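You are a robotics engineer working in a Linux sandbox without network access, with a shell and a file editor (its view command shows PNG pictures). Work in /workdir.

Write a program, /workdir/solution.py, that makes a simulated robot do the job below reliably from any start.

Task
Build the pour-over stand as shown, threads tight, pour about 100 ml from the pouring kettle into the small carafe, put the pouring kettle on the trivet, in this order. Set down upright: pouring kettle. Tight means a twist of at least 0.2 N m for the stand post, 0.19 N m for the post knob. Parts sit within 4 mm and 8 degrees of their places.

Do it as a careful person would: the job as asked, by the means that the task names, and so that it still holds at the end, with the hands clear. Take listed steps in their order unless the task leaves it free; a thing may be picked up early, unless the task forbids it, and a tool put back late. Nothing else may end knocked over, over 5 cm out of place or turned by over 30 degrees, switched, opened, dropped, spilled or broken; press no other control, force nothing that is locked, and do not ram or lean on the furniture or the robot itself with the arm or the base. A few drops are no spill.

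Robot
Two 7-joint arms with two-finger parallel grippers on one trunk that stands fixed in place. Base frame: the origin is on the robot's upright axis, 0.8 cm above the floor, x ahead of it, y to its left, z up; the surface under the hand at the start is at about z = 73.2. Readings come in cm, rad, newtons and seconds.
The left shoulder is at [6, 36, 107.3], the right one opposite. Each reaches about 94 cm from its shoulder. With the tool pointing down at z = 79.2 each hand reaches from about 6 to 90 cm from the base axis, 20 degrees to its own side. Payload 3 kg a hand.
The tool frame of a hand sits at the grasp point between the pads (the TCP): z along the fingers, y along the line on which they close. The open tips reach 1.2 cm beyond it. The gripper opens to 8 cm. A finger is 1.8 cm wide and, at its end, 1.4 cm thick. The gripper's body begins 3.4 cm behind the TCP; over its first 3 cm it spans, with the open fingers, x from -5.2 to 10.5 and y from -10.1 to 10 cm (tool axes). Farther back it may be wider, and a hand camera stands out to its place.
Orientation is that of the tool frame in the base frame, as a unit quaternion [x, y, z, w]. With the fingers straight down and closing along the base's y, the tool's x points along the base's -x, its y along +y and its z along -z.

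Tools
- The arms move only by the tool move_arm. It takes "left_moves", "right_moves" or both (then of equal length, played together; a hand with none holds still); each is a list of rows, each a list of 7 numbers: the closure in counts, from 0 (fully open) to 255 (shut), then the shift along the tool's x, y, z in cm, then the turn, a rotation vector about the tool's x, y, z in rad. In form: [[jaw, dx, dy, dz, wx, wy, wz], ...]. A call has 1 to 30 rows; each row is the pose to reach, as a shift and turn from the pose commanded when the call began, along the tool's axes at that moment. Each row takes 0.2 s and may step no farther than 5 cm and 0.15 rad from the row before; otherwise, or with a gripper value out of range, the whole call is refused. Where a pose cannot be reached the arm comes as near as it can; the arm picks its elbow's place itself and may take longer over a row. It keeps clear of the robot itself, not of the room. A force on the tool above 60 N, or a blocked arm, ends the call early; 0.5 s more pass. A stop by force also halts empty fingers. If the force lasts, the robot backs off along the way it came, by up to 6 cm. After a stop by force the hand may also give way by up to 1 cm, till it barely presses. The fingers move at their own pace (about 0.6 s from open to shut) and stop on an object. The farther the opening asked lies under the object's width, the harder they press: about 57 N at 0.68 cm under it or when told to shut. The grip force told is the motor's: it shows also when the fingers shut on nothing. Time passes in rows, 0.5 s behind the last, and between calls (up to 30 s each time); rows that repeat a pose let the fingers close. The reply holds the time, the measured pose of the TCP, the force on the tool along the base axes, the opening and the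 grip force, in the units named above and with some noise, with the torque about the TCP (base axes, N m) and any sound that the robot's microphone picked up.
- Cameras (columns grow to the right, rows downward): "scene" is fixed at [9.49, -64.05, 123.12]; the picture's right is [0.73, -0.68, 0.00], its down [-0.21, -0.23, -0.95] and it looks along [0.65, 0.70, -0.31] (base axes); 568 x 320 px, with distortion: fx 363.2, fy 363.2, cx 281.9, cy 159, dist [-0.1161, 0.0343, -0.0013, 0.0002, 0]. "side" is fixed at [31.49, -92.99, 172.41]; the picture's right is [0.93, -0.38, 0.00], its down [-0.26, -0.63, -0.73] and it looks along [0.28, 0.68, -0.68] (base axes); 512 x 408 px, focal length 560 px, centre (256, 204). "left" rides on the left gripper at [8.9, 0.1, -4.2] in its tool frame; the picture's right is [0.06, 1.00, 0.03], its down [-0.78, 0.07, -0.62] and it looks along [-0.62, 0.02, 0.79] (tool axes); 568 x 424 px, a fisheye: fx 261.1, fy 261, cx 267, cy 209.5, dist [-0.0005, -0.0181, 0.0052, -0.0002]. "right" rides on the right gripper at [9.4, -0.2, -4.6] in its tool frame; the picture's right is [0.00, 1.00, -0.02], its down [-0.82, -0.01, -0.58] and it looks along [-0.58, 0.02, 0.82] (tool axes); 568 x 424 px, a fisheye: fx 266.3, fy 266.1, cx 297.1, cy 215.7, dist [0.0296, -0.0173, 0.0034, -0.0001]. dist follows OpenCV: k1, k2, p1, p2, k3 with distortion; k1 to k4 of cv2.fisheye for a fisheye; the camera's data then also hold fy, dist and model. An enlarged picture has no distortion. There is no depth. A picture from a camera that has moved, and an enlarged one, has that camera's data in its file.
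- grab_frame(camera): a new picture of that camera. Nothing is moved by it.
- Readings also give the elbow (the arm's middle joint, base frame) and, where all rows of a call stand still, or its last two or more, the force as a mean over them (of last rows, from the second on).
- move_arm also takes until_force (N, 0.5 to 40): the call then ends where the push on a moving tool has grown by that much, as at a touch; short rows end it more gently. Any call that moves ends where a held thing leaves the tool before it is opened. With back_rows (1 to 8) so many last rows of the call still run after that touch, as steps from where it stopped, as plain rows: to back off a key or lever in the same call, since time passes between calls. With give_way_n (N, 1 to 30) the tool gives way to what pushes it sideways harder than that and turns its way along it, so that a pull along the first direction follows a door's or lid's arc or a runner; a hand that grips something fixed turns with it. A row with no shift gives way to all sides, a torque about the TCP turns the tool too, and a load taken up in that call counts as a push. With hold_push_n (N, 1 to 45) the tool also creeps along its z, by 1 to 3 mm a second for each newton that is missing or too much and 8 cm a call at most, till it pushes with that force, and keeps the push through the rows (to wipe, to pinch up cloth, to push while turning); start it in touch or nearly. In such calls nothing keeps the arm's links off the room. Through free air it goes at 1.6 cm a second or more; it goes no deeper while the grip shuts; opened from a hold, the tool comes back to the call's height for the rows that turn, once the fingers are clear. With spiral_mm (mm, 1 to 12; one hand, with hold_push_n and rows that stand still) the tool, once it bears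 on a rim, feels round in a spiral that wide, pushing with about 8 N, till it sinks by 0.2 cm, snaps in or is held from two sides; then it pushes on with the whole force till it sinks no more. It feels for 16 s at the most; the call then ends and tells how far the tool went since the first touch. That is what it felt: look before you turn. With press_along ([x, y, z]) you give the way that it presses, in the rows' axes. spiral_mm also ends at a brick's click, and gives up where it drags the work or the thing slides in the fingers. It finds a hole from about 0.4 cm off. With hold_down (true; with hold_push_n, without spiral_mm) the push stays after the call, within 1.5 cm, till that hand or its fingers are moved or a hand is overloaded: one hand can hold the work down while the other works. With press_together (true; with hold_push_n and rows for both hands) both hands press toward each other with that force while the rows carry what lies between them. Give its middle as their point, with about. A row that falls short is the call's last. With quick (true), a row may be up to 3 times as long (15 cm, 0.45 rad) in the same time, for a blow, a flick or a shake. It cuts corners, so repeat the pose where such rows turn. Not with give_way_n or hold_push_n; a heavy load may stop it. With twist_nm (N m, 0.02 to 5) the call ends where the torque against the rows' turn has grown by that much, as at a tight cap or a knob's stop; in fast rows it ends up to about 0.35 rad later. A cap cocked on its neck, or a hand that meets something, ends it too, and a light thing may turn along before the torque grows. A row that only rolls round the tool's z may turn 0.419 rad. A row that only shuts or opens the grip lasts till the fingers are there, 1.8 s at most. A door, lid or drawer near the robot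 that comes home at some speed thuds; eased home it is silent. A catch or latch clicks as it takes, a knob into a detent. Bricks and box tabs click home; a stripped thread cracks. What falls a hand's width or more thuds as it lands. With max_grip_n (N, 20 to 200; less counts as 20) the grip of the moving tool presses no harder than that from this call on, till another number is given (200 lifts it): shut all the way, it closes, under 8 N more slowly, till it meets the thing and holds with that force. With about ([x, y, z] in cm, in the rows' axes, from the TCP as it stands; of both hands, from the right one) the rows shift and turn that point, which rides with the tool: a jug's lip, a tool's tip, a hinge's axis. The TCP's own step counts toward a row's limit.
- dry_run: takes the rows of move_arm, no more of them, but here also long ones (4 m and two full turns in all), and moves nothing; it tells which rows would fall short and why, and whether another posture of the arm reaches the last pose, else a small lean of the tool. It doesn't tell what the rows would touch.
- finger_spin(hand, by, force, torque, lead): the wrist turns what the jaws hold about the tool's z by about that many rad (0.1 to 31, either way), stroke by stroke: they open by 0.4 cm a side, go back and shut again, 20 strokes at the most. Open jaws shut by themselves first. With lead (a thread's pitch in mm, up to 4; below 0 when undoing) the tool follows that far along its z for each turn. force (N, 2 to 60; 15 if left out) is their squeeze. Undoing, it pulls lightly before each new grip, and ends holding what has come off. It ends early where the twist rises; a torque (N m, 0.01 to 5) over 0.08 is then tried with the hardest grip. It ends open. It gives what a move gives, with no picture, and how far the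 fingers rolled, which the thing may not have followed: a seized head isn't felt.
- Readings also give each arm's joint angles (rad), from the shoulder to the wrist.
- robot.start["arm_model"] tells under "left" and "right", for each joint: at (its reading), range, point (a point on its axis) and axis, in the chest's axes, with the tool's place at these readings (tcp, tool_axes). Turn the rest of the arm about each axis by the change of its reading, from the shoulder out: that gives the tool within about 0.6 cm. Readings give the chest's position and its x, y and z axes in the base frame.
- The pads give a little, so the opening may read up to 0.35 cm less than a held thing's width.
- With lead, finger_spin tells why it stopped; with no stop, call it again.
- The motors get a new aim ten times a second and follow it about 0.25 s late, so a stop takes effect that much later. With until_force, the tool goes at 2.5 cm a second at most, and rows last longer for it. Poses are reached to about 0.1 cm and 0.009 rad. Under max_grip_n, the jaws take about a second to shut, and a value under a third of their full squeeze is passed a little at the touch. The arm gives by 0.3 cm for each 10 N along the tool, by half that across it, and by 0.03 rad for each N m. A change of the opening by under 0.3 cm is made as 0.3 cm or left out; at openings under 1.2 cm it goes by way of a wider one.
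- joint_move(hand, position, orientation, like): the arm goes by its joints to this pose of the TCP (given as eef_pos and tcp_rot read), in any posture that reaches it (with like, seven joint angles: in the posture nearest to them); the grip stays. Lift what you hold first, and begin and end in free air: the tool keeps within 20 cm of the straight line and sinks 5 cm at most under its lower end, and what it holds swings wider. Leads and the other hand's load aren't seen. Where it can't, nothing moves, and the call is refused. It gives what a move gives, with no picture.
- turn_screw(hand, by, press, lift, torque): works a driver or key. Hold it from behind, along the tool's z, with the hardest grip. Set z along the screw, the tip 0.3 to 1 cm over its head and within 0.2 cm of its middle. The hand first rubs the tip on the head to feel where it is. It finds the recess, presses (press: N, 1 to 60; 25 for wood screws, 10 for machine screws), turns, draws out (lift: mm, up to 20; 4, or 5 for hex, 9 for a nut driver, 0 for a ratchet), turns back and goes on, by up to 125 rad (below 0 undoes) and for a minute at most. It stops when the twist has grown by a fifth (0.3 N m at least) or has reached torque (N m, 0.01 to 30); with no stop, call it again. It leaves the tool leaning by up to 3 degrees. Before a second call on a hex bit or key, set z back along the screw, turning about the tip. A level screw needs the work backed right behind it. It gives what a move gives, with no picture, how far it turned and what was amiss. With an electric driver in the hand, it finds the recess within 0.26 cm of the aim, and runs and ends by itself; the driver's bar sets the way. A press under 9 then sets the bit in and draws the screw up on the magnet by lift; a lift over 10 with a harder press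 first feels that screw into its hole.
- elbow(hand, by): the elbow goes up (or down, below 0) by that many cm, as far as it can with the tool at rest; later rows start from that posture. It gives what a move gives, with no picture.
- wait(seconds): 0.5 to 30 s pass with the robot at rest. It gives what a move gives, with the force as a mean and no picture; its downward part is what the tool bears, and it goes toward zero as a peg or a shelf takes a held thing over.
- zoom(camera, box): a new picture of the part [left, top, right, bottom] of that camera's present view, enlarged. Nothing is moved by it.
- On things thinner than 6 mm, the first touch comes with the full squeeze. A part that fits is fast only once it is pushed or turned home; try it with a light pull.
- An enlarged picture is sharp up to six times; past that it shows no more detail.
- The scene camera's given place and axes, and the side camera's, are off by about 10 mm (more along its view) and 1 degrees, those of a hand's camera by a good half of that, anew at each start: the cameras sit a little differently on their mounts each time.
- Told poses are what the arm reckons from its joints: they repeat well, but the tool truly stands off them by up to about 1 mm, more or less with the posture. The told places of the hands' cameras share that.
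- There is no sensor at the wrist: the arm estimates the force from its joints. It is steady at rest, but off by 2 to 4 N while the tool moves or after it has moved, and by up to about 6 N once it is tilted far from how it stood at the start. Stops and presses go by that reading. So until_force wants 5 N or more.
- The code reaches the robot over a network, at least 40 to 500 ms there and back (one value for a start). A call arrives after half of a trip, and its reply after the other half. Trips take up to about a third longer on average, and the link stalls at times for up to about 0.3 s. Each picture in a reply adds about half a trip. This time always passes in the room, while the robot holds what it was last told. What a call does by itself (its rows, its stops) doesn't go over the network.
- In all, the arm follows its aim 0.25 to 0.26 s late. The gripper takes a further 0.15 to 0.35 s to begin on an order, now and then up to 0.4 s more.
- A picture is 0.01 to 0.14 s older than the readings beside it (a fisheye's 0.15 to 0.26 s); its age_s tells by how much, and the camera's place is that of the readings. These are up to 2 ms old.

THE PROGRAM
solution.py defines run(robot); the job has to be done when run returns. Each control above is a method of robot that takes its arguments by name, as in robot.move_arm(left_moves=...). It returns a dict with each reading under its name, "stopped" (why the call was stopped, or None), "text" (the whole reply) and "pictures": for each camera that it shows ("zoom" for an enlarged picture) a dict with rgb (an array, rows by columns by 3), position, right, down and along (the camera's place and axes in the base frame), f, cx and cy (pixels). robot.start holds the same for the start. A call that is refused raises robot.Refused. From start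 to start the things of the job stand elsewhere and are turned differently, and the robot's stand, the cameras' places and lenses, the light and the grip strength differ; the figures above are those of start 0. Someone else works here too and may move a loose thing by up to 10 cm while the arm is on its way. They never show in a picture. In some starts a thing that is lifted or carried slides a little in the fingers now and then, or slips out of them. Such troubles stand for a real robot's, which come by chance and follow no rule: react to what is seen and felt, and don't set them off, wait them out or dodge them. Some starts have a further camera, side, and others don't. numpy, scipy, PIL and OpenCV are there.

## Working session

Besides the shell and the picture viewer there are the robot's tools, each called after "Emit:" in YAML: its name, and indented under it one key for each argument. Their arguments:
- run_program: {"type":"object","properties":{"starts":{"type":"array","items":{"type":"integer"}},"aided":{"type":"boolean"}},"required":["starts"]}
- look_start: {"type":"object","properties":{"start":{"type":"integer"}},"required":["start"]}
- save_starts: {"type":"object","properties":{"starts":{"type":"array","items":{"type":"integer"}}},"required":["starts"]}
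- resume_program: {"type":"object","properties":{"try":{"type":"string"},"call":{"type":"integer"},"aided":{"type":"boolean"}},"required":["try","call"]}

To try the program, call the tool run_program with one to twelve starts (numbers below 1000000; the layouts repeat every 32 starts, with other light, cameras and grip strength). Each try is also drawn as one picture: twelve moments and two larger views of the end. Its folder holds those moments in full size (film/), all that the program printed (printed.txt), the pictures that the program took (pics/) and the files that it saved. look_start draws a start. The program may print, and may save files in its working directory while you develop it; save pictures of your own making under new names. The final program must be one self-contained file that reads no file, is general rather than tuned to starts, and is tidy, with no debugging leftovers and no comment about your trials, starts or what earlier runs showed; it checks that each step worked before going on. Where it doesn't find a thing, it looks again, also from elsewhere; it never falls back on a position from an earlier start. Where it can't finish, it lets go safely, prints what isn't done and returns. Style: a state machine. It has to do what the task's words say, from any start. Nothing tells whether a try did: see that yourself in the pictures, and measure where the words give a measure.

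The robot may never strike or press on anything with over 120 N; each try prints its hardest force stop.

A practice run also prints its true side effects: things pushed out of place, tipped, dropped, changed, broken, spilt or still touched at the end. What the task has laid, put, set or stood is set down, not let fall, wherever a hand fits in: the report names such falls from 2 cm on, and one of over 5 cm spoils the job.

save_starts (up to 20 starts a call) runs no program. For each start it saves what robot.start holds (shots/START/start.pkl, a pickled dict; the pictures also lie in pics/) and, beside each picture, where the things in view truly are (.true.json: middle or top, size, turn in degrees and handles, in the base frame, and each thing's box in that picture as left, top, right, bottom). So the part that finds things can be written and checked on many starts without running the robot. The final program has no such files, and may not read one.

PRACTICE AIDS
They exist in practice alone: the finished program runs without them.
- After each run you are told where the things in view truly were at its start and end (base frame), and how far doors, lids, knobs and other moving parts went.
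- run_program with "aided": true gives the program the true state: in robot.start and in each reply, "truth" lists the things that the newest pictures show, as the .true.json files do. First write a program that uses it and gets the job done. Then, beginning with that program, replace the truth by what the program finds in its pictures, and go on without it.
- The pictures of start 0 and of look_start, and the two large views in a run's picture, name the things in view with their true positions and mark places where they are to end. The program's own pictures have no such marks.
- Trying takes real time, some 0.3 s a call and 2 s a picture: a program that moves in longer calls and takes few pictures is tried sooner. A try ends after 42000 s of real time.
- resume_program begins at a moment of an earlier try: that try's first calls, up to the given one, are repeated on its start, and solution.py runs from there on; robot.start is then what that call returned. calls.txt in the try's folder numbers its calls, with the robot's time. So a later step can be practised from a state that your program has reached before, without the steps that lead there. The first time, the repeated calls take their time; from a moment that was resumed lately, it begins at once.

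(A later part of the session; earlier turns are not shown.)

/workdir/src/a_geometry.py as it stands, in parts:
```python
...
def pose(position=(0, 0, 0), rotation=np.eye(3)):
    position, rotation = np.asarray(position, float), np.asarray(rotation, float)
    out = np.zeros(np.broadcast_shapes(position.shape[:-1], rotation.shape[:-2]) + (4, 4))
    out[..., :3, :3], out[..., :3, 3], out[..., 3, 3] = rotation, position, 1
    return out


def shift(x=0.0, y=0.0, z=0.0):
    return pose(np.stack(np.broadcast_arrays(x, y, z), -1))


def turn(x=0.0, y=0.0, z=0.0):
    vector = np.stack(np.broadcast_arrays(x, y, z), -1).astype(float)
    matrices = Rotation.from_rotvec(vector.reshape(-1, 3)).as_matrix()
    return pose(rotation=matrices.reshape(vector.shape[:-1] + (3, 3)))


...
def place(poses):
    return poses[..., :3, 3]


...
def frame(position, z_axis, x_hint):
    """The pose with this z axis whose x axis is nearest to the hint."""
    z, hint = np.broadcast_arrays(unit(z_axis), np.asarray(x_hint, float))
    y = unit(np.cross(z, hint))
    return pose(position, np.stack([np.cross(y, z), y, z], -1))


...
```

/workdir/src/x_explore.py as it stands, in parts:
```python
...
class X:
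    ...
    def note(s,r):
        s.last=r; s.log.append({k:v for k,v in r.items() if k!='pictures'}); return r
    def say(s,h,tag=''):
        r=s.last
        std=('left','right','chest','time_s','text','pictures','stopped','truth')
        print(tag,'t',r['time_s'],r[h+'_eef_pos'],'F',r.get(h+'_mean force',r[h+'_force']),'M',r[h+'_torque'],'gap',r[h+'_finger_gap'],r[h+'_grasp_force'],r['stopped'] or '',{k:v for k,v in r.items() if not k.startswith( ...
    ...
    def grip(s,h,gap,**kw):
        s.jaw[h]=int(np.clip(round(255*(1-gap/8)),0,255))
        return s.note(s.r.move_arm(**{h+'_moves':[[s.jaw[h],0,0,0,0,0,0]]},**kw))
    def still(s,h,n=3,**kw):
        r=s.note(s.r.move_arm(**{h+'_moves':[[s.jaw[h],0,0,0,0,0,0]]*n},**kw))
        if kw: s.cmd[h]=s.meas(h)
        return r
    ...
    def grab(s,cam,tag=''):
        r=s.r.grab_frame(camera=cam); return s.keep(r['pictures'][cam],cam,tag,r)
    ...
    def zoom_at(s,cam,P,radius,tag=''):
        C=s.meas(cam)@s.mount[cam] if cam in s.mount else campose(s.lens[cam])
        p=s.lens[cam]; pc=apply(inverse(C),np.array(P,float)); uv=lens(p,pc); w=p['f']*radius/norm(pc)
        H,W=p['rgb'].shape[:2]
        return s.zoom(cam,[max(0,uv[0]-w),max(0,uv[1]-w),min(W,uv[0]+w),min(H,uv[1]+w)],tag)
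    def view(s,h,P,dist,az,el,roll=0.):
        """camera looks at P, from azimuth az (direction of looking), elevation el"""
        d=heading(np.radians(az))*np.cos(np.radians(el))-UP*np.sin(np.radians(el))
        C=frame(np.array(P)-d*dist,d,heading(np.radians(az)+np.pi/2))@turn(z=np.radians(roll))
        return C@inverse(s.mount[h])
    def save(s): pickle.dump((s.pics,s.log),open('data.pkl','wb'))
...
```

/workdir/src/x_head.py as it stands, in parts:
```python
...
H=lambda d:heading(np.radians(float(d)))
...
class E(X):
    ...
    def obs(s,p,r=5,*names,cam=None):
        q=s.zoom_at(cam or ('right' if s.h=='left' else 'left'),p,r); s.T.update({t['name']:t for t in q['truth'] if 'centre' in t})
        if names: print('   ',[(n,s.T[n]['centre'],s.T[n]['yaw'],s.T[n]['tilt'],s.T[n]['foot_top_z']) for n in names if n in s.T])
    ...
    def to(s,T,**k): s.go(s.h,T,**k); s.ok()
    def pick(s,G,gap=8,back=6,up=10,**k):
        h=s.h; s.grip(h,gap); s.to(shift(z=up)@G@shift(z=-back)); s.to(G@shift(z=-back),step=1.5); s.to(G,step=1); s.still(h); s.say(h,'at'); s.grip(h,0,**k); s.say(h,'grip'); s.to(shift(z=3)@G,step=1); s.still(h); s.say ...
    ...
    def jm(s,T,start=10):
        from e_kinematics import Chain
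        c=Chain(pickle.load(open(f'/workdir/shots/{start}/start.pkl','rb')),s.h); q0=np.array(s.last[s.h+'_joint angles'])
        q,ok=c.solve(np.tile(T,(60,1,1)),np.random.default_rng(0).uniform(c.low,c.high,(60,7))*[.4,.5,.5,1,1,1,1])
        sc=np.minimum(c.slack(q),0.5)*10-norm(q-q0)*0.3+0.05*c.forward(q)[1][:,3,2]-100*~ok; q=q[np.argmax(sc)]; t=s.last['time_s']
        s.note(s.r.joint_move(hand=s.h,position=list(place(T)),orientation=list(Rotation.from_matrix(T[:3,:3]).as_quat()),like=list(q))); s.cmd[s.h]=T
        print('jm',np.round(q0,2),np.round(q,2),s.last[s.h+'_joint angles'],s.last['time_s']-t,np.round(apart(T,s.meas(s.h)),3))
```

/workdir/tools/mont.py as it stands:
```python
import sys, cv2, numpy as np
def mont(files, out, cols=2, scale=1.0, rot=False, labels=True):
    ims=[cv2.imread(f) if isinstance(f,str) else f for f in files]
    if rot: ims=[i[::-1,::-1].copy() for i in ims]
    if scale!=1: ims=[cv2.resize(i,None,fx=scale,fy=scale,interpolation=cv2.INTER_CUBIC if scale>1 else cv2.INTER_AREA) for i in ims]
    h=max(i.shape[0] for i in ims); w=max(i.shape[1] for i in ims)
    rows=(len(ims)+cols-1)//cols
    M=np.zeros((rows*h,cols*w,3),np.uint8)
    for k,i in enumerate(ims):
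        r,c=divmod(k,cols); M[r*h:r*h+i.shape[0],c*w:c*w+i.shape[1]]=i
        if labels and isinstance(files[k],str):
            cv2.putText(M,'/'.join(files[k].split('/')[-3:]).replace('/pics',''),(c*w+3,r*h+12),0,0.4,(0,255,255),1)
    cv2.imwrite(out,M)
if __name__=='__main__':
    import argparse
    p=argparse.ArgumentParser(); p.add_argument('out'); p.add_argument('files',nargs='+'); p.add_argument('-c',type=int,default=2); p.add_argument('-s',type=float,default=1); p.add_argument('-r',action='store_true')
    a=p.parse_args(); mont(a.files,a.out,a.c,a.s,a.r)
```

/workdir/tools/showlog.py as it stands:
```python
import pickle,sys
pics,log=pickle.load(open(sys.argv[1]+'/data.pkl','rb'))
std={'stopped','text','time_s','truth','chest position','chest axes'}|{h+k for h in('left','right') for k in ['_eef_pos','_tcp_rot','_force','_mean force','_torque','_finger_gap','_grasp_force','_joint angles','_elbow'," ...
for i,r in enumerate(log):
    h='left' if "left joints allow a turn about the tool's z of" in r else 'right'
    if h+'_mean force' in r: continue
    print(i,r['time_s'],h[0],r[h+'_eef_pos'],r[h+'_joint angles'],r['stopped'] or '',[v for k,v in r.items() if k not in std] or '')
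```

View /workdir/tmp/a.png

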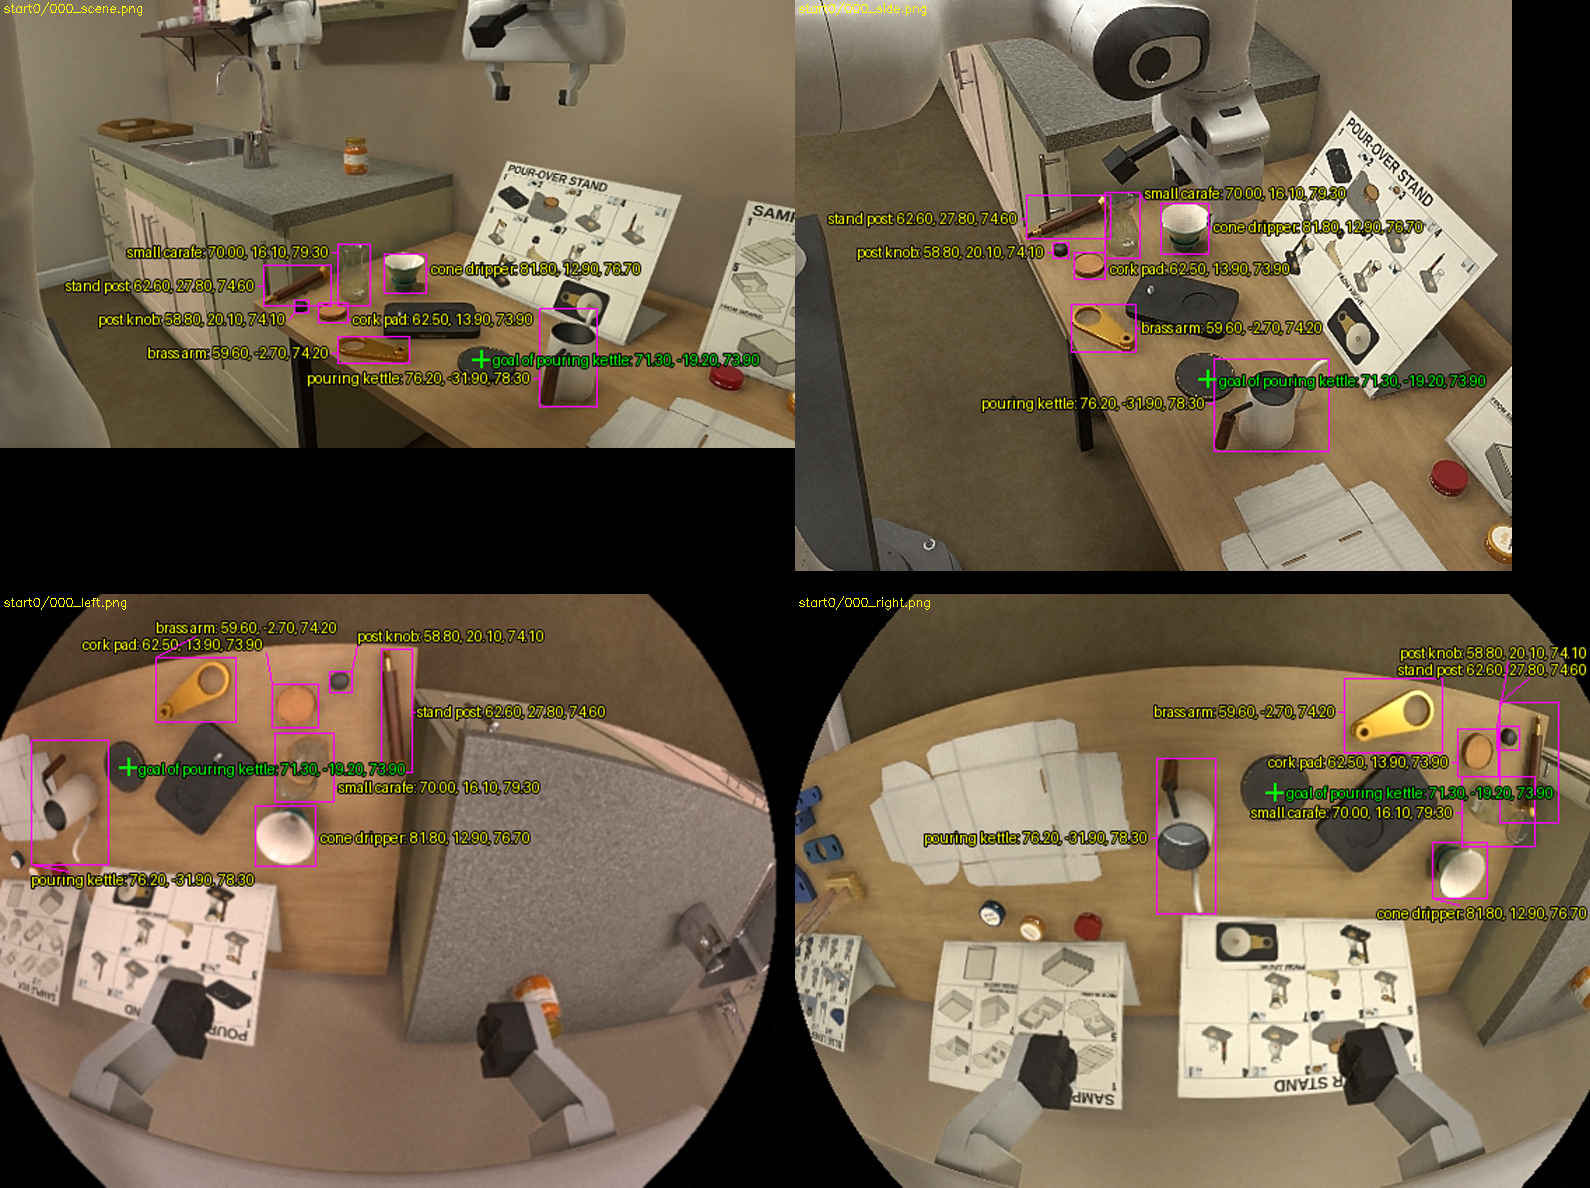

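```bash
cd /workdir && cat runs/010_start10/solution.py | tail -22; cat > solution.py <<'EOF'
import sys; sys.path.insert(0,'/workdir/src')
from x_head import *
def run(robot):
    x=E(robot,10,'left'); z=74.0; x.jaw['left']=128
    try:
        by=-68; stud=np.array([70.75,24.0,z]); rec=stud+9.3*H(by)
        x.to(shift(z=12)@x.cmd['left'],step=2)
        x.h='right'; x.to(shift(0,-10,12)@x.cmd['right'],step=3)
        K=shift(72.34,-8.49,z)@turn(z=np.radians(22))
        e=np.radians(40)
        rel=frame([-8.0,0,6.5],[np.cos(e),0,-np.sin(e)],UP)
        x.grip('right',6); x.jm(shift(z=6)@K@rel@shift(z=-8))
        x.h='left'; h='left'
        s,c=np.sin(np.radians(28)),np.cos(np.radians(28))
        drel=frame([3.95,0,5.85],[-s,0,-c],[0,1,0])
        D=shift(71.3,48.0,z)@turn(z=np.radians(-120))
        x.grip(h,2.5); x.jm(shift(z=25)@D@drel@shift(z=-6))
        x.pick(D@drel,gap=2.5,up=10)
        x.to(shift(z=26)@D@drel,step=2)
        D2=pose(rec+UP*15.55)@turn(z=np.radians(-150))
        x.to(shift(z=10)@D2@drel,step=2); x.obs(stud+UP*18,18,'cone dripper','brass arm',cam='scene')
        x.to(shift(z=3)@D2@drel,step=1)
        x.to(shift(z=-.3)@D2@drel,step=.2,until_force=6); x.say(h,'seated'); x.obs(stud+UP*18,18,'cone dripper','brass arm',cam='scene')
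        x.grip(h,2.5); x.to(x.cmd[h]@shift(z=-8),step=1); x.obs(stud+UP*18,18,'cone dripper','brass arm','stand base',cam='scene')
        x.to(shift(-15,10,5)@x.cmd[h],step=3)
        x.jm(x.view('left',rec+UP*10,30,-30,15,180))
        x.obs(rec+UP*12,14,cam='left')
        x.h=h='right'
        x.to(K@rel@shift(z=-6),step=1.5); x.to(K@rel,step=1); x.still(h); x.say(h,'at'); x.obs(place(K)+UP*6,14,'pouring kettle',cam='scene')
        x.grip(h,0); x.still(h); x.say(h,'grip');x.obs(place(K)+UP*6,14,'pouring kettle',cam='scene')
        x.to(shift(z=3)@K@rel,step=.5); x.still(h); x.say(h,'lift');x.obs(place(K)+UP*6,14,'pouring kettle',cam='scene')
        x.to(shift(z=10)@K@rel,step=1); x.still(h); x.say(h,'lift');x.obs(place(K)+UP*12,14,'pouring kettle',cam='scene')
        x.grab('right')
        print(x.T['pouring kettle'])
    finally: x.save()
EOF
```

```text
    try:
        T=x.truth(); by=-69; stud=np.array([70.77,24.05,z]); rec=stud+9.3*H(by); P=lambda n,dz=0:np.r_[T[n]['centre'][:2],z+dz]
        x.grip(h,5); x.to(shift(z=10)@x.cmd[h])
        hub=P('brass arm')-5.5*H(-75)
        x.pick(down(hub+UP*2.3,105),4.5,up=15); x.obs(hub+UP*4,9,'brass arm',cam='scene'); x.to(down(hub+UP*24,105),step=2); x.to(down(stud+UP*24,180+by),step=2); x.to(down(stud+UP*22.5,180+by),step=.5)
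        x.obs(stud+UP*20,8,'brass arm','stand post','stand base'); x.zoom_at(h,stud+UP*20,4)
        x.to(down(stud+UP*18,180+by),step=.2,until_force=6); x.say(h,'arm on'); x.obs(stud+UP*18,8,'brass arm','stand post','stand base')
        x.grip(h,4.5); x.to(shift(z=8)@x.cmd[h],step=2); x.obs(stud+UP*18,8,'brass arm','stand post','stand base')
        x.pick(down(P('post knob',1.45),90),4.5,up=20); x.to(down(P('post knob',24),90),step=2); x.to(down(stud+UP*24,150),step=2); x.to(down(stud+UP*21.6,150),step=.5); x.zoom_at(h,stud+UP*20,4)
        x.to(down(stud+UP*19.5,150),step=.1,until_force=6); x.say(h,'knob on'); x.obs(stud+UP*18,8,'post knob','brass arm','stand post','stand base')
        for i in range(3):
            x.note(robot.finger_spin(hand=h,by=25,force=30,torque=0.28,lead=1.5)); x.say(h,'spin'); x.obs(stud+UP*18,8,'post knob','brass arm','stand post','stand base')
            if x.last['stopped']: break
        x.cmd[h]=x.meas(h); x.grip(h,4.5); x.to(shift(z=10)@x.cmd[h],step=2)
        # dripper
        a=np.radians(28); D=pose(P('cone dripper'))@turn(z=np.radians(190))
        rel=frame([3.95,0,5.85],[-np.sin(a),0,-np.cos(a)],[0,1,0]); G=D@rel; S=pose(rec+UP*15.6)@turn(z=np.radians(190))@rel
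        x.to(shift(z=28)@G); x.pick(G,2.5,back=4,up=18); x.obs(P('cone dripper',6),8,'cone dripper',cam='scene'); x.to(shift(z=24)@G,step=1.5); x.to(shift(z=8.4)@S,step=2); x.to(shift(z=3)@S,step=1)
        x.obs(rec+UP*20,8,'cone dripper','brass arm'); x.zoom_at(h,rec+UP*21,6)
        x.to(shift(z=-1)@S,step=.2,until_force=6); x.say(h,'dripper on'); x.obs(rec+UP*18,8,'cone dripper','brass arm','stand base')
        x.grip(h,2.5); x.to(x.cmd[h]@shift(z=-6),step=1); x.to(shift(z=8)@x.cmd[h]); x.obs(rec+UP*14,12,'cone dripper','brass arm','stand base','small carafe')
    finally: x.save()
```

Emit:
resume_program:
  try: "011_start10"
  call: 127
  aided: true

```text
start 10: the program ran to its end; ended at 563 s after 40 calls; force stops 0; side effects: po kettle is still touched; picture: runs/012_start10/film.png
truly, at the start (base frame, cm): cork pad middle [54.7, 26.9, 74.7], turned -76.0 degrees; small carafe middle [76.6, 37.3, 80.2], turned -38.0 degrees; brass arm middle [58.3, 14.7, 75.0], turned -75.0 degrees; cone dripper middle [71.3, 48.0, 77.6], turned -47.0 degrees; stand post middle [51.6, 42.5, 75.4], turned 131.0 degrees; post knob middle [69.7, 35.9, 75.0], turned -145.0 degrees; pouring kettle middle [72.8, -8.3, 79.1], turned -158.0 degrees; trivet top [64.6, 0.1, 74.8], turned -168.0 degrees; trivet middle [64.6, 0.1, 74.4], turned -78.0 degrees
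truly, at the end (base frame, cm): cork pad middle [74.2, 15.5, 76.1], turned -76.0 degrees; small carafe middle [74.2, 15.7, 82.7], turned -36.0 degrees; brass arm middle [72.7, 19.0, 91.5], turned -68.0 degrees; cone dripper middle [74.2, 15.4, 92.9], turned -78.0 degrees; stand post middle [70.8, 24.0, 84.8], turned -167.0 degrees; post knob middle [70.8, 24.0, 93.5], turned 60.0 degrees; pouring kettle middle [72.9, -8.3, 89.0], turned -158.0 degrees; trivet top [64.6, 0.1, 74.8], turned -168.0 degrees; trivet middle [64.6, 0.1, 74.4], turned -78.0 degrees; stand base middle [73.0, 18.4, 75.5], turned -68.0 degrees; sample box inner wall middle [80.6, -21.6, 74.2], turned to -0.0 degrees (shut 90.0, open 0.0); sample box right front ear middle [71.5, -30.0, 74.2], turned to -0.0 degrees (shut 90.0, open 0.0); sample box wall top middle [81.3, -24.4, 74.2], turned to -0.0 degrees (shut 90.0, open 0.0); sample box front wall middle [82.0, -27.3, 74.2], turned to -0.0 degrees (shut 90.0, open 0.0); sample box right side middle [73.9, -39.9, 74.2], turned to -0.0 degrees (shut 90.0, open 0.0); sample box left front ear middle [92.5, -24.9, 74.2], turned to -0.0 degrees (shut 90.0, open 0.0)
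truly, parts that move: sample box inner wall turns from 90 (shut) to 0 (open) degrees: -0 at the start, -0 to -0 on the way, -0 at the end; sample box wall top turns from 90 (shut) to 0 (open) degrees: -0 at the start, -0 to -0 on the way, -0 at the end; sample box right front ear turns from 90 (shut) to 0 (open) degrees: -0 at the start, -0 to -0 on the way, -0 at the end; sample box front wall turns from 90 (shut) to 0 (open) degrees: -0 at the start, -0 to -0 on the way, -0 at the end; sample box left front ear turns from 90 (shut) to 0 (open) degrees: -0 at the start, -0 to -0 on the way, -0 at the end; sample box right side turns from 90 (shut) to 0 (open) degrees: -0 at the start, -0 to -0 on the way, -0 at the end
jm [ 1.51  0.17 -0.92  2.15 -2.73  0.42 -3.33] [ 2.16 -0.84 -1.86  2.32 -2.4   0.53 -1.42] [2.162, -0.834, -1.866, 2.321, -2.396, 0.529, -1.419] 3.6000000000000227 [0.071 0.004]
jm [-0.04  0.36  0.26  1.64 -0.09  1.16 -1.02] [-1.3   0.59  1.55  1.91 -1.13  1.28 -3.07] [-1.299, 0.564, 1.529, 1.913, -1.11, 1.253, -3.074] 3.7000000000000455 [0.069 0.004]
at t 515.6 [69.31, 44.6, 79.88] F [0.3, 0.96, -0.41] M [-0.2, 0.0, 0.05] gap 2.53 0.1  
grip t 517.0 [69.31, 44.6, 79.86] F [0.3, 0.95, -0.43] M [-0.22, 0.02, 0.04] gap 0.42 49.4  
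lifted t 519.8 [69.33, 44.57, 82.81] F [-1.46, -0.01, -1.2] M [0.03, -0.09, -0.02] gap 0.42 49.8  
    [('cone dripper', [74.2, 15.4, 103.3], -78.0, 1, [99.6, 106.9]), ('brass arm', [72.7, 19.0, 91.5], -68.0, 0, [90.5, 92.5])]
seated t 533.5 [70.83, 13.42, 95.1] F [-0.5, 1.0, 1.3] M [-0.15, -0.15, -0.02] gap 0.42 50.0  
    [('cone dripper', [74.2, 15.4, 92.9], -78.0, 1, [89.3, 96.5]), ('brass arm', [72.7, 19.0, 91.5], -68.0, 0, [90.5, 92.5])]
    [('cone dripper', [74.2, 15.4, 92.9], -78.0, 0, [89.3, 96.5]), ('brass arm', [72.7, 19.0, 91.5], -68.0, 0, [90.5, 92.5]), ('stand base', [73.0, 18.4, 75.5], -68.0, 0, [74.0, 77.0])]
jm [-1.47  0.74  2.05  2.41 -1.21  1.24 -3.03] [-0.58  0.79  0.37  2.52  2.27  1.76 -0.31] [-0.592, 0.803, 0.38, 2.513, 2.265, 1.756, -0.309] 5.699999999999932 [0.059 0.004]
at t 551.3 [64.88, -11.51, 80.49] F [-5.84, 1.23, 0.19] M [-0.14, -0.54, -0.28] gap 6.02 0.0  
    [('pouring kettle', [72.8, -8.3, 79.1], -158.0, 0, [74.0, 84.3])]
grip t 554.5 [64.88, -11.51, 80.49] F [-5.71, 1.2, 0.46] M [-0.09, -0.45, -0.33] gap 1.99 50.2  
    [('pouring kettle', [72.8, -8.3, 79.1], -158.0, 0, [74.0, 84.3])]
lift t 558.2 [64.92, -11.48, 83.44] F [-5.34, 1.7, -4.93] M [-0.26, -0.13, -0.51] gap 1.99 49.8  
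    [('pouring kettle', [72.9, -8.3, 82.1], -158.0, 0, [76.9, 87.2])]
lift t 562.0 [64.93, -11.48, 90.43] F [-4.54, 2.08, -5.79] M [-0.17, -0.11, -0.46] gap 1.99 49.9  
    [('pouring kettle', [72.9, -8.3, 89.1], -158.0, 0, [83.9, 94.2])]
{'name': 'pouring kettle', 'centre': [72.9, -8.3, 89.1], 'size': [20.8, 8.4, 10.2], 'yaw': -158.0, 'tilt': 0, 'foot_top_z': [83.9, 94.2], 'handles': [[64.6, -11.6, 89.5]]}
```

```bash
cd /workdir; tail -3 runs/012_start10/calls.txt; ls runs/012_start10/pics/*.png | tail -7; python tools/mont.py tmp/a.png $(ls runs/012_start10/pics/*.png | tail -6) -c 3
```

```text
165 562.0 s move_arm
166 562.3 s zoom
167 562.6 s grab_frame
runs/012_start10/pics/187_zoom.png
runs/012_start10/pics/191_zoom.png
runs/012_start10/pics/195_zoom.png
runs/012_start10/pics/198_zoom.png
runs/012_start10/pics/201_zoom.png
runs/012_start10/pics/204_zoom.png
runs/012_start10/pics/205_right.png
```

View /workdir/tmp/a.png

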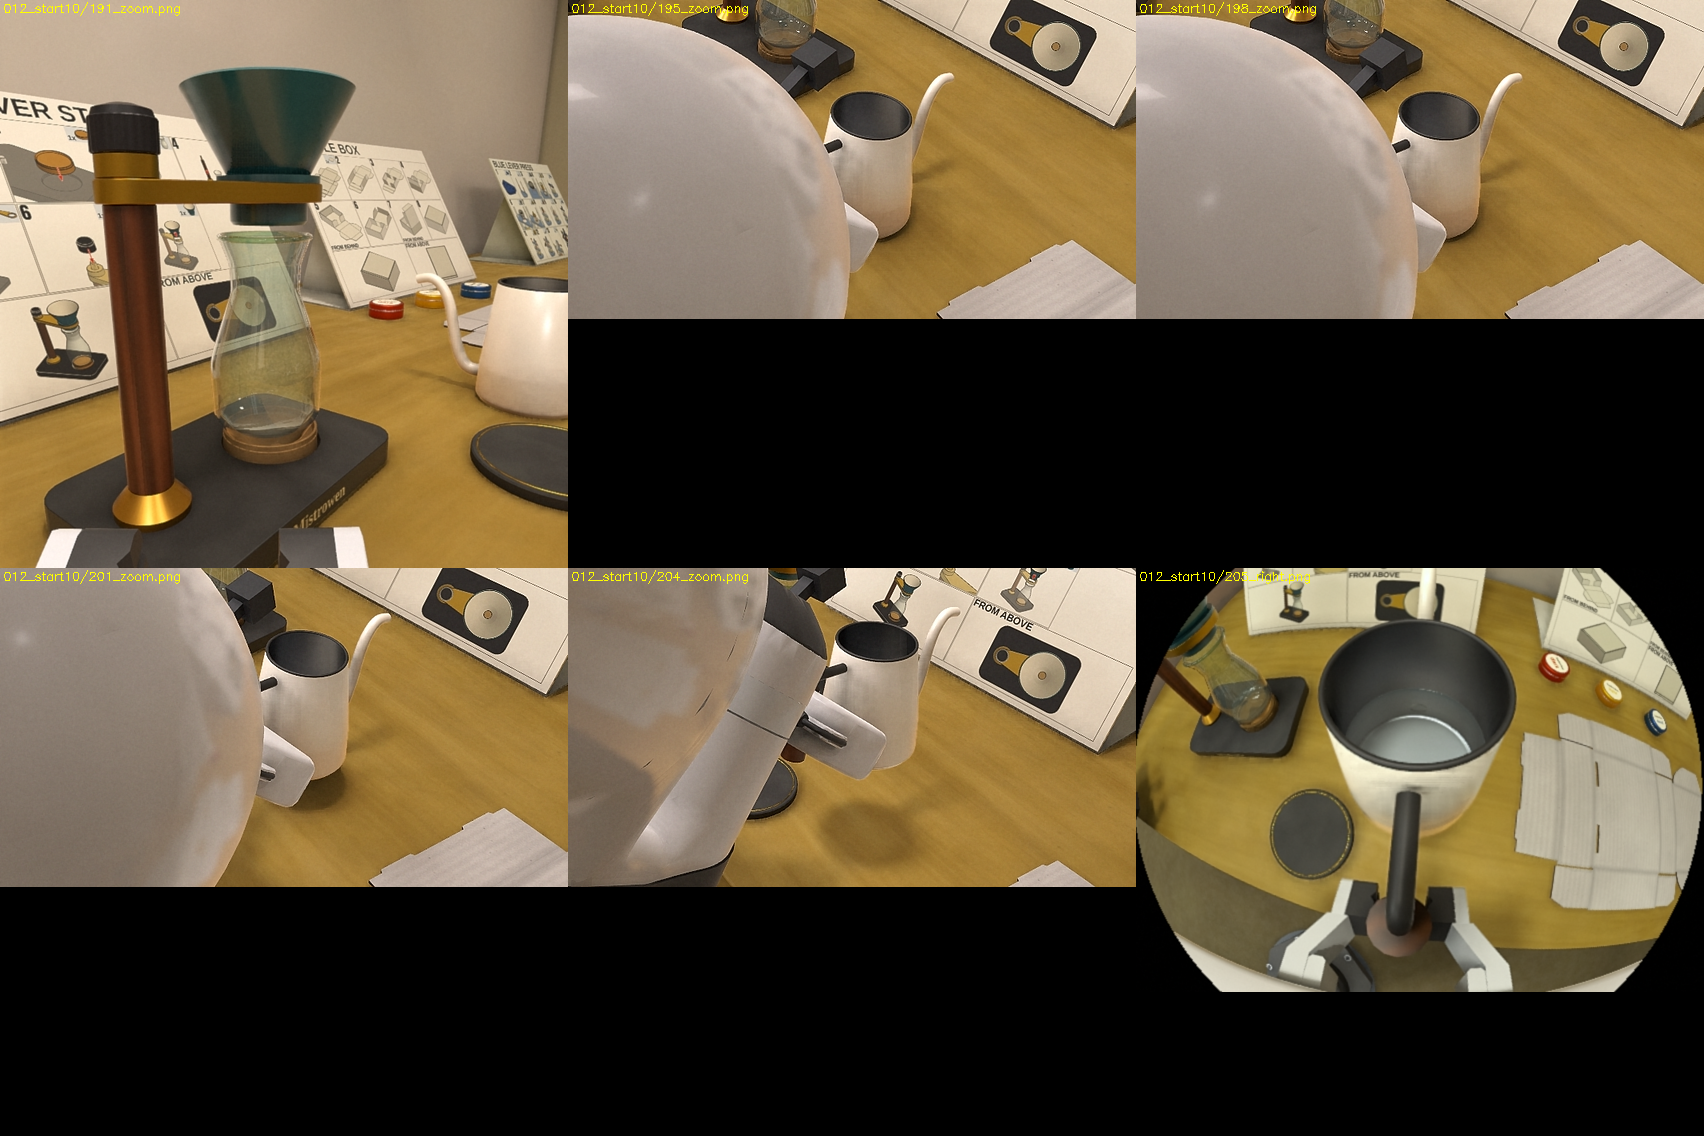

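```bash
cd /workdir && cat > solution.py <<'EOF'
import sys; sys.path.insert(0,'/workdir/src')
from x_head import *
def run(robot):
    x=E(robot,10,'right'); z=74.0; h='right'; x.jaw['left']=0
    try:
        rec=np.array([74.2,15.4,z]); e=np.radians(40)
        rel=frame([-8.0,0,6.5],[np.cos(e),0,-np.sin(e)],UP)
        yaw=75
        def P(t,up): return pose(rec+UP*(22.4+up)-H(yaw)*1.2)@turn(z=np.radians(yaw))@turn(y=np.radians(t))@shift(-10.7,0,-9.15)@rel
        x.grip('left',8)
        x.to(shift(z=12)@x.cmd[h],step=1.5)
        x.to(shift(*(-H(yaw)*6))@P(0,8),step=1,astep=.06)
        x.to(P(0,7),step=1); x.grab('right','t0'); x.zoom_at('left',rec+UP*8,7,'c0'); x.zoom_at('left',rec+UP*16,16,'w0')
        for t in range(10,52,3):
            x.to(P(t,max(2.0,7-t*0.16)),step=.5,astep=.02); x.say(h,f'tilt {t}')
            for k in range(3):
                x.note(robot.wait(seconds=1)); x.say(h,'   ')
            x.grab('right',f't{t}'); x.zoom_at('left',rec+UP*8,7,f'c{t}'); q=x.zoom_at('left',rec+UP*16,16,f'w{t}')
            print([t for t in q['truth'] if t['name'] in('pouring kettle','small carafe')])
        x.to(P(0,7),step=1,astep=.08)
        for k in range(4):
            x.note(robot.wait(seconds=5)); x.say(h,'   '); x.zoom_at('left',rec+UP*8,7,f'ce{k}')
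        x.grab('right','te')
    finally: x.save()
EOF
```

```text
(no output)
```

Emit:
resume_program:
  try: "012_start10"
  call: 167
  aided: true

```text
start 10: the program crashed; ended at 670 s after 92 calls; force stops 0; side effects: po kettle tipped; po kettle is still touched; picture: runs/013_start10/film.png
truly, at the start (base frame, cm): cork pad middle [54.7, 26.9, 74.7], turned -76.0 degrees; small carafe middle [76.6, 37.3, 80.2], turned -38.0 degrees; brass arm middle [58.3, 14.7, 75.0], turned -75.0 degrees; cone dripper middle [71.3, 48.0, 77.6], turned -47.0 degrees; stand post middle [51.6, 42.5, 75.4], turned 131.0 degrees; post knob middle [69.7, 35.9, 75.0], turned -145.0 degrees; pouring kettle middle [72.8, -8.3, 79.1], turned -158.0 degrees; trivet top [64.6, 0.1, 74.8], turned -168.0 degrees; trivet middle [64.6, 0.1, 74.4], turned -78.0 degrees
truly, at the end (base frame, cm): cork pad middle [74.2, 15.5, 76.1], turned -76.0 degrees; small carafe middle [74.2, 15.7, 82.7], turned -36.0 degrees; brass arm middle [72.7, 19.0, 91.5], turned -68.0 degrees; cone dripper middle [74.2, 15.4, 92.9], turned -78.0 degrees; stand post middle [70.8, 24.0, 84.8], turned -167.0 degrees; post knob middle [70.8, 24.0, 93.5], turned 61.0 degrees; pouring kettle middle [71.4, 4.2, 102.3], turned -106.0 degrees; trivet top [64.6, 0.1, 74.8], turned -168.0 degrees; stand base middle [73.0, 18.4, 75.5], turned -68.0 degrees; trivet middle [64.6, 0.1, 74.4], turned -78.0 degrees; sample box inner wall middle [80.6, -21.6, 74.2], turned to -0.0 degrees (shut 90.0, open 0.0); sample box wall top middle [81.3, -24.4, 74.2], turned to -0.0 degrees (shut 90.0, open 0.0)
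truly, parts that move: sample box inner wall turns from 90 (shut) to 0 (open) degrees: -0 at the start, -0 to -0 on the way, -0 at the end; sample box wall top turns from 90 (shut) to 0 (open) degrees: -0 at the start, -0 to -0 on the way, -0 at the end; sample box right front ear turns from 90 (shut) to 0 (open) degrees: -0 at the start, -0 to -0 on the way, -0 at the end; sample box front wall turns from 90 (shut) to 0 (open) degrees: -0 at the start, -0 to -0 on the way, -0 at the end; sample box right side turns from 90 (shut) to 0 (open) degrees: -0 at the start, -0 to -0 on the way, -0 at the end; sample box left front ear turns from 90 (shut) to 0 (open) degrees: -0 at the start, -0 to -0 on the way, -0 at the end
, 108.41] F [-1.81, -1.27, -2.9] M [0.02, -0.11, -0.06] gap 1.99 50.3  
[{'name': 'small carafe', 'centre': [74.2, 15.7, 82.7], 'size': [6.7, 6.5, 12.3], 'yaw': -36.0, 'tilt': 0, 'foot_top_z': [76.5, 88.8]}, {'name': 'pouring kettle', 'centre': [71.3, 4.0, 101.8], 'size': [20.8, 8.4, 10.2], 'yaw': -106.0, 'tilt': 41, 'foot_top_z': [91.1, 112.5], 'handles': [[69.6, -2.1, 107.9]]}]
tilt 43 t 662.2 [69.94, -0.71, 109.34] F [-0.8, -1.2, -3.6] M [0.11, -0.06, -0.06] gap 1.99 50.3  
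    t 663.9 [69.95, -0.72, 109.23] F [-0.42, -1.39, -3.2] M [0.11, 0.0, 0.06] gap 1.99 50.2  
    t 665.7 [69.95, -0.72, 109.23] F [-0.45, -1.42, -3.14] M [0.12, 0.0, 0.06] gap 1.99 50.0  
    t 667.5 [69.95, -0.72, 109.23] F [-0.43, -1.42, -3.13] M [0.1, -0.01, 0.05] gap 1.99 50.3  
[{'name': 'small carafe', 'centre': [74.2, 15.7, 82.7], 'size': [6.7, 6.5, 12.3], 'yaw': -36.0, 'tilt': 0, 'foot_top_z': [76.5, 88.8]}, {'name': 'pouring kettle', 'centre': [71.4, 4.2, 102.3], 'size': [20.8, 8.4, 10.2], 'yaw': -106.0, 'tilt': 44, 'foot_top_z': [91.4, 113.3], 'handles': [[69.7, -1.6, 108.8]]}]
off right (np.float64(0.9716068528533702), np.float64(0.05476801221777714)) chest axes: [[1.0, 0.0, -0.0001], [0.0, 1.0, 0.0], [0.0001, 0.0, 1.0]]
ABORT t 669.5 [69.95, -0.72, 109.23] F [-0.5, -1.5, -3.2] M [0.1, -0.01, 0.07] gap 1.99 49.6  
Traceback (most recent call last):
  File "solution.py", line 15, in run
    x.to(P(t,max(2.0,7-t*0.16)),step=.5,astep=.02); x.say(h,f'tilt {t}')
    ~~~~^^^^^^^^^^^^^^^^^^^^^^^^^^^^^^^^^^^^^^^^^^
  File "/workdir/src/x_head.py", line 14, in to
    def to(s,T,**k): s.go(s.h,T,**k); s.ok()
                                      ~~~~^^
  File "/workdir/src/x_head.py", line 13, in ok
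    if any('stops so far' in k or 'out of reach' in k for k in s.last): s.say(s.h,'ABORT'); raise SystemError(s.last['text'][-300:])
                                                                                            ^^^^^^^^^^^^^^^^^^^^^^^^^^^^^^^^^^^^^^^^
SystemError: f reach, approached as far as the arm can: row 1 (row 1: joint 1 at its end (1 is at the shoulder); short by 0.3 cm and 0.017 rad)
right joints allow a turn about the tool's z of: [5.585, 0.0]
chest position: [0.01, 0.01, 107.29]
chest axes: [[1.0, 0.0, -0.0001], [0.0, 1.0, 0.0], [0.0001, 0.0, 1.0]]
```

```bash
cd /workdir && grep -v "^\[{" runs/013_start10/printed.txt | cut -c1-110 | head -60; grep -o "'tilt': [0-9]*, 'foot_top_z': \[9[^]]*\]" runs/013_start10/printed.txt; python tools/showlog.py runs/013_start10 | cut -c1-200; python - <<'EOF'
import pickle,sys,cv2,numpy as np
sys.path.insert(0,'tools'); from mont import mont
pics,log=pickle.load(open('runs/013_start10/data.pkl','rb'))
def im(p):
    i=p['rgb'][...,::-1].copy(); cv2.putText(i,p['tag'],(5,30),0,1,(0,255,255),2); return i
mont([im(p) for p in pics if p['tag'][0]=='c'][1:],'tmp/a.png',4,.8)
mont([im(p) for p in pics if p['tag'][0]=='w'][1:],'tmp/b.png',4,.8)
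mont([im(p) for p in pics if p['tag'][0]=='t'][1:],'tmp/c.png',4,.8)
EOF
```

```text
tilt 10 t 577.0 [69.04, -4.02, 102.49] F [-1.0, -1.3, -6.9] M [-0.07, -0.04, -0.32] gap 1.99 49.9  
    t 578.7 [69.03, -4.01, 102.49] F [-1.11, -1.19, -7.26] M [-0.08, -0.04, -0.31] gap 1.99 50.3  
    t 580.5 [69.03, -4.01, 102.49] F [-1.12, -1.17, -7.28] M [-0.08, -0.05, -0.31] gap 1.99 50.0  
    t 582.2 [69.03, -4.01, 102.49] F [-1.13, -1.19, -7.28] M [-0.09, -0.05, -0.31] gap 1.99 50.2  
tilt 13 t 584.8 [69.11, -3.93, 102.97] F [-0.9, -1.4, -6.8] M [-0.01, -0.07, -0.25] gap 1.99 50.6  
    t 586.5 [69.09, -3.92, 102.98] F [-1.01, -2.12, -7.16] M [0.01, -0.08, -0.25] gap 1.99 49.6  
    t 588.3 [69.09, -3.92, 102.98] F [-1.03, -2.16, -7.16] M [0.02, -0.08, -0.25] gap 1.99 49.6  
    t 590.0 [69.09, -3.92, 102.98] F [-1.06, -2.11, -7.17] M [0.02, -0.08, -0.24] gap 1.99 49.7  
tilt 16 t 592.5 [69.12, -3.89, 103.47] F [-1.6, -1.2, -6.3] M [0.04, -0.06, -0.3] gap 1.99 50.0  
    t 594.2 [69.1, -3.86, 103.46] F [-1.64, -1.18, -6.38] M [0.04, -0.07, -0.29] gap 1.99 50.3  
    t 596.0 [69.1, -3.86, 103.47] F [-1.65, -1.22, -6.41] M [0.05, -0.06, -0.29] gap 1.99 49.7  
    t 597.8 [69.1, -3.86, 103.46] F [-1.65, -1.21, -6.43] M [0.04, -0.05, -0.3] gap 1.99 49.8  
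tilt 19 t 600.2 [69.1, -3.72, 103.96] F [-1.1, -1.8, -6.6] M [0.1, -0.03, -0.3] gap 1.99 49.7  
    t 602.0 [69.1, -3.72, 103.96] F [-1.11, -1.65, -6.54] M [0.1, -0.02, -0.3] gap 1.99 49.8  
    t 603.7 [69.1, -3.72, 103.96] F [-1.15, -1.64, -6.6] M [0.09, -0.03, -0.29] gap 1.99 49.7  
    t 605.5 [69.1, -3.72, 103.96] F [-1.17, -1.66, -6.58] M [0.08, -0.03, -0.3] gap 1.99 50.2  
tilt 22 t 607.9 [69.25, -3.51, 104.43] F [-0.8, -1.3, -7.5] M [0.04, -0.05, -0.2] gap 1.99 50.0  
    t 609.7 [69.22, -3.47, 104.42] F [-1.04, -1.07, -7.56] M [0.0, -0.08, -0.22] gap 1.99 50.5  
    t 611.4 [69.22, -3.47, 104.43] F [-1.04, -1.06, -7.54] M [0.02, -0.07, -0.21] gap 1.99 50.6  
    t 613.2 [69.22, -3.47, 104.42] F [-1.04, -1.06, -7.54] M [0.03, -0.07, -0.22] gap 1.99 50.2  
tilt 25 t 615.8 [69.32, -3.27, 104.91] F [-0.9, -2.0, -7.3] M [0.15, -0.13, -0.28] gap 1.99 50.6  
    t 617.5 [69.3, -3.26, 104.91] F [-0.86, -2.08, -7.07] M [0.15, -0.13, -0.28] gap 1.99 50.1  
    t 619.2 [69.3, -3.26, 104.91] F [-0.85, -2.07, -7.02] M [0.15, -0.14, -0.27] gap 1.99 50.3  
    t 621.0 [69.3, -3.26, 104.91] F [-0.82, -2.04, -6.96] M [0.16, -0.14, -0.28] gap 1.99 50.1  
tilt 28 t 623.5 [69.32, -2.99, 105.34] F [-1.1, -2.2, -5.0] M [0.12, -0.09, -0.23] gap 1.99 50.1  
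    t 625.3 [69.32, -2.98, 105.35] F [-1.13, -2.15, -4.94] M [0.13, -0.11, -0.24] gap 1.99 49.5  
    t 627.0 [69.32, -2.97, 105.35] F [-1.15, -2.19, -4.87] M [0.14, -0.12, -0.25] gap 1.99 50.0  
    t 628.8 [69.32, -2.98, 105.36] F [-1.15, -2.2, -4.8] M [0.14, -0.1, -0.25] gap 1.99 50.0  
tilt 31 t 631.2 [69.42, -2.53, 105.86] F [-1.9, -1.5, -5.5] M [-0.01, -0.07, -0.21] gap 1.99 50.4  
    t 633.0 [69.46, -2.56, 105.87] F [-1.82, -1.16, -5.66] M [-0.02, -0.1, -0.2] gap 1.99 50.2  
    t 634.7 [69.45, -2.56, 105.87] F [-1.81, -1.19, -5.53] M [0.01, -0.12, -0.2] gap 1.99 50.0  
    t 636.5 [69.45, -2.56, 105.87] F [-1.8, -1.21, -5.46] M [-0.02, -0.1, -0.2] gap 1.99 49.7  
tilt 34 t 639.1 [69.56, -2.16, 106.66] F [-1.5, -1.4, -5.1] M [-0.01, -0.13, -0.22] gap 1.99 50.0  
    t 640.8 [69.56, -2.17, 106.73] F [-1.31, -1.18, -4.96] M [-0.05, -0.12, -0.22] gap 1.99 50.2  
    t 642.6 [69.57, -2.17, 106.69] F [-1.34, -1.17, -4.52] M [-0.07, -0.12, -0.18] gap 1.99 49.2  
    t 644.3 [69.57, -2.17, 106.7] F [-1.44, -1.07, -3.81] M [-0.06, -0.12, -0.17] gap 1.99 50.2  
tilt 37 t 646.8 [69.73, -1.74, 107.64] F [-2.0, -0.5, -4.4] M [-0.12, -0.16, -0.2] gap 1.99 50.2  
    t 648.5 [69.68, -1.73, 107.58] F [-2.03, -0.51, -4.09] M [-0.09, -0.16, -0.13] gap 1.99 50.3  
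    t 650.2 [69.68, -1.73, 107.58] F [-2.02, -0.51, -4.01] M [-0.08, -0.16, -0.12] gap 1.99 49.5  
    t 652.0 [69.68, -1.73, 107.59] F [-2.02, -0.5, -3.94] M [-0.08, -0.14, -0.11] gap 1.99 49.9  
tilt 40 t 654.5 [69.85, -1.27, 108.39] F [-2.2, -1.4, -3.5] M [0.02, -0.17, -0.07] gap 1.99 49.6  
    t 656.2 [69.83, -1.25, 108.41] F [-1.78, -1.22, -2.99] M [0.0, -0.11, -0.04] gap 1.99 50.2  
    t 657.9 [69.83, -1.25, 108.41] F [-1.8, -1.24, -2.97] M [0.0, -0.11, -0.05] gap 1.99 50.2  
    t 659.7 [69.83, -1.25, 108.41] F [-1.81, -1.27, -2.9] M [0.02, -0.11, -0.06] gap 1.99 50.3  
tilt 43 t 662.2 [69.94, -0.71, 109.34] F [-0.8, -1.2, -3.6] M [0.11, -0.06, -0.06] gap 1.99 50.3  
    t 663.9 [69.95, -0.72, 109.23] F [-0.42, -1.39, -3.2] M [0.11, 0.0, 0.06] gap 1.99 50.2  
    t 665.7 [69.95, -0.72, 109.23] F [-0.45, -1.42, -3.14] M [0.12, 0.0, 0.06] gap 1.99 50.0  
    t 667.5 [69.95, -0.72, 109.23] F [-0.43, -1.42, -3.13] M [0.1, -0.01, 0.05] gap 1.99 50.3  
off right (np.float64(0.9716068528533702), np.float64(0.05476801221777714)) chest axes: [[1.0, 0.0, -0.0001], 
ABORT t 669.5 [69.95, -0.72, 109.23] F [-0.5, -1.5, -3.2] M [0.1, -0.01, 0.07] gap 1.99 49.6  
Traceback (most recent call last):
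  File "solution.py", line 15, in run
    x.to(P(t,max(2.0,7-t*0.16)),step=.5,astep=.02); x.say(h,f'tilt {t}')
    ~~~~^^^^^^^^^^^^^^^^^^^^^^^^^^^^^^^^^^^^^^^^^^
  File "/workdir/src/x_head.py", line 14, in to
    def to(s,T,**k): s.go(s.h,T,**k); s.ok()
'tilt': 10, 'foot_top_z': [92.8, 106.5]
'tilt': 13, 'foot_top_z': [92.3, 107.1]
'tilt': 17, 'foot_top_z': [91.8, 107.6]
'tilt': 20, 'foot_top_z': [91.5, 108.2]
'tilt': 23, 'foot_top_z': [91.1, 108.6]
'tilt': 26, 'foot_top_z': [90.9, 109.2]
'tilt': 29, 'foot_top_z': [90.6, 109.6]
'tilt': 32, 'foot_top_z': [90.3, 110.1]
'tilt': 35, 'foot_top_z': [90.5, 110.9]
'tilt': 38, 'foot_top_z': [90.8, 111.7]
'tilt': 41, 'foot_top_z': [91.1, 112.5]
'tilt': 44, 'foot_top_z': [91.4, 113.3]
1 566.9 r [64.89, -11.44, 102.47] [2.204, -0.651, -1.815, 2.145, -1.936, 0.377, -1.717]  
2 571.0 r [67.56, -9.64, 101.77] [2.187, -1.41, -1.614, 1.976, -1.061, 0.653, -3.641]  
3 573.2 r [69.1, -3.81, 100.75] [2.358, -1.4, -1.66, 1.854, -1.089, 0.609, -3.59]  
4 577.0 r [69.04, -4.02, 102.49] [2.395, -1.285, -1.635, 1.799, -1.042, 0.784, -3.55]  
8 584.8 r [69.11, -3.93, 102.97] [2.414, -1.253, -1.632, 1.772, -1.026, 0.838, -3.541]  
12 592.5 r [69.12, -3.89, 103.47] [2.436, -1.216, -1.632, 1.742, -1.012, 0.899, -3.533]  
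16 600.2 r [69.1, -3.72, 103.96] [2.461, -1.189, -1.63, 1.71, -0.998, 0.955, -3.527]  
20 607.9 r [69.25, -3.51, 104.43] [2.494, -1.159, -1.637, 1.67, -0.986, 1.012, -3.524]  
24 615.8 r [69.32, -3.27, 104.91] [2.527, -1.133, -1.642, 1.63, -0.972, 1.07, -3.522]  
28 623.5 r [69.32, -2.99, 105.34] [2.566, -1.105, -1.653, 1.587, -0.963, 1.131, -3.519]  
32 631.2 r [69.42, -2.53, 105.86] [2.615, -1.08, -1.669, 1.531, -0.955, 1.196, -3.519]  
36 639.1 r [69.56, -2.16, 106.66] [2.663, -1.061, -1.682, 1.466, -0.942, 1.265, -3.524]  
40 646.8 r [69.73, -1.74, 107.64] [2.723, -1.038, -1.7, 1.391, -0.935, 1.34, -3.531]  
44 654.5 r [69.85, -1.27, 108.39] [2.793, -1.023, -1.726, 1.307, -0.934, 1.421, -3.54]  
48 662.2 r [69.94, -0.71, 109.34] [2.857, -1.124, -1.606, 1.204, -1.098, 1.581, -3.512]  
52 669.5 r [69.95, -0.72, 109.23] [2.854, -1.126, -1.606, 1.21, -1.098, 1.578, -3.51]  ['row 1 (row 1: joint 1 at its end (1 is at the shoulder); short by 0.3 cm and 0.017 rad)']
```

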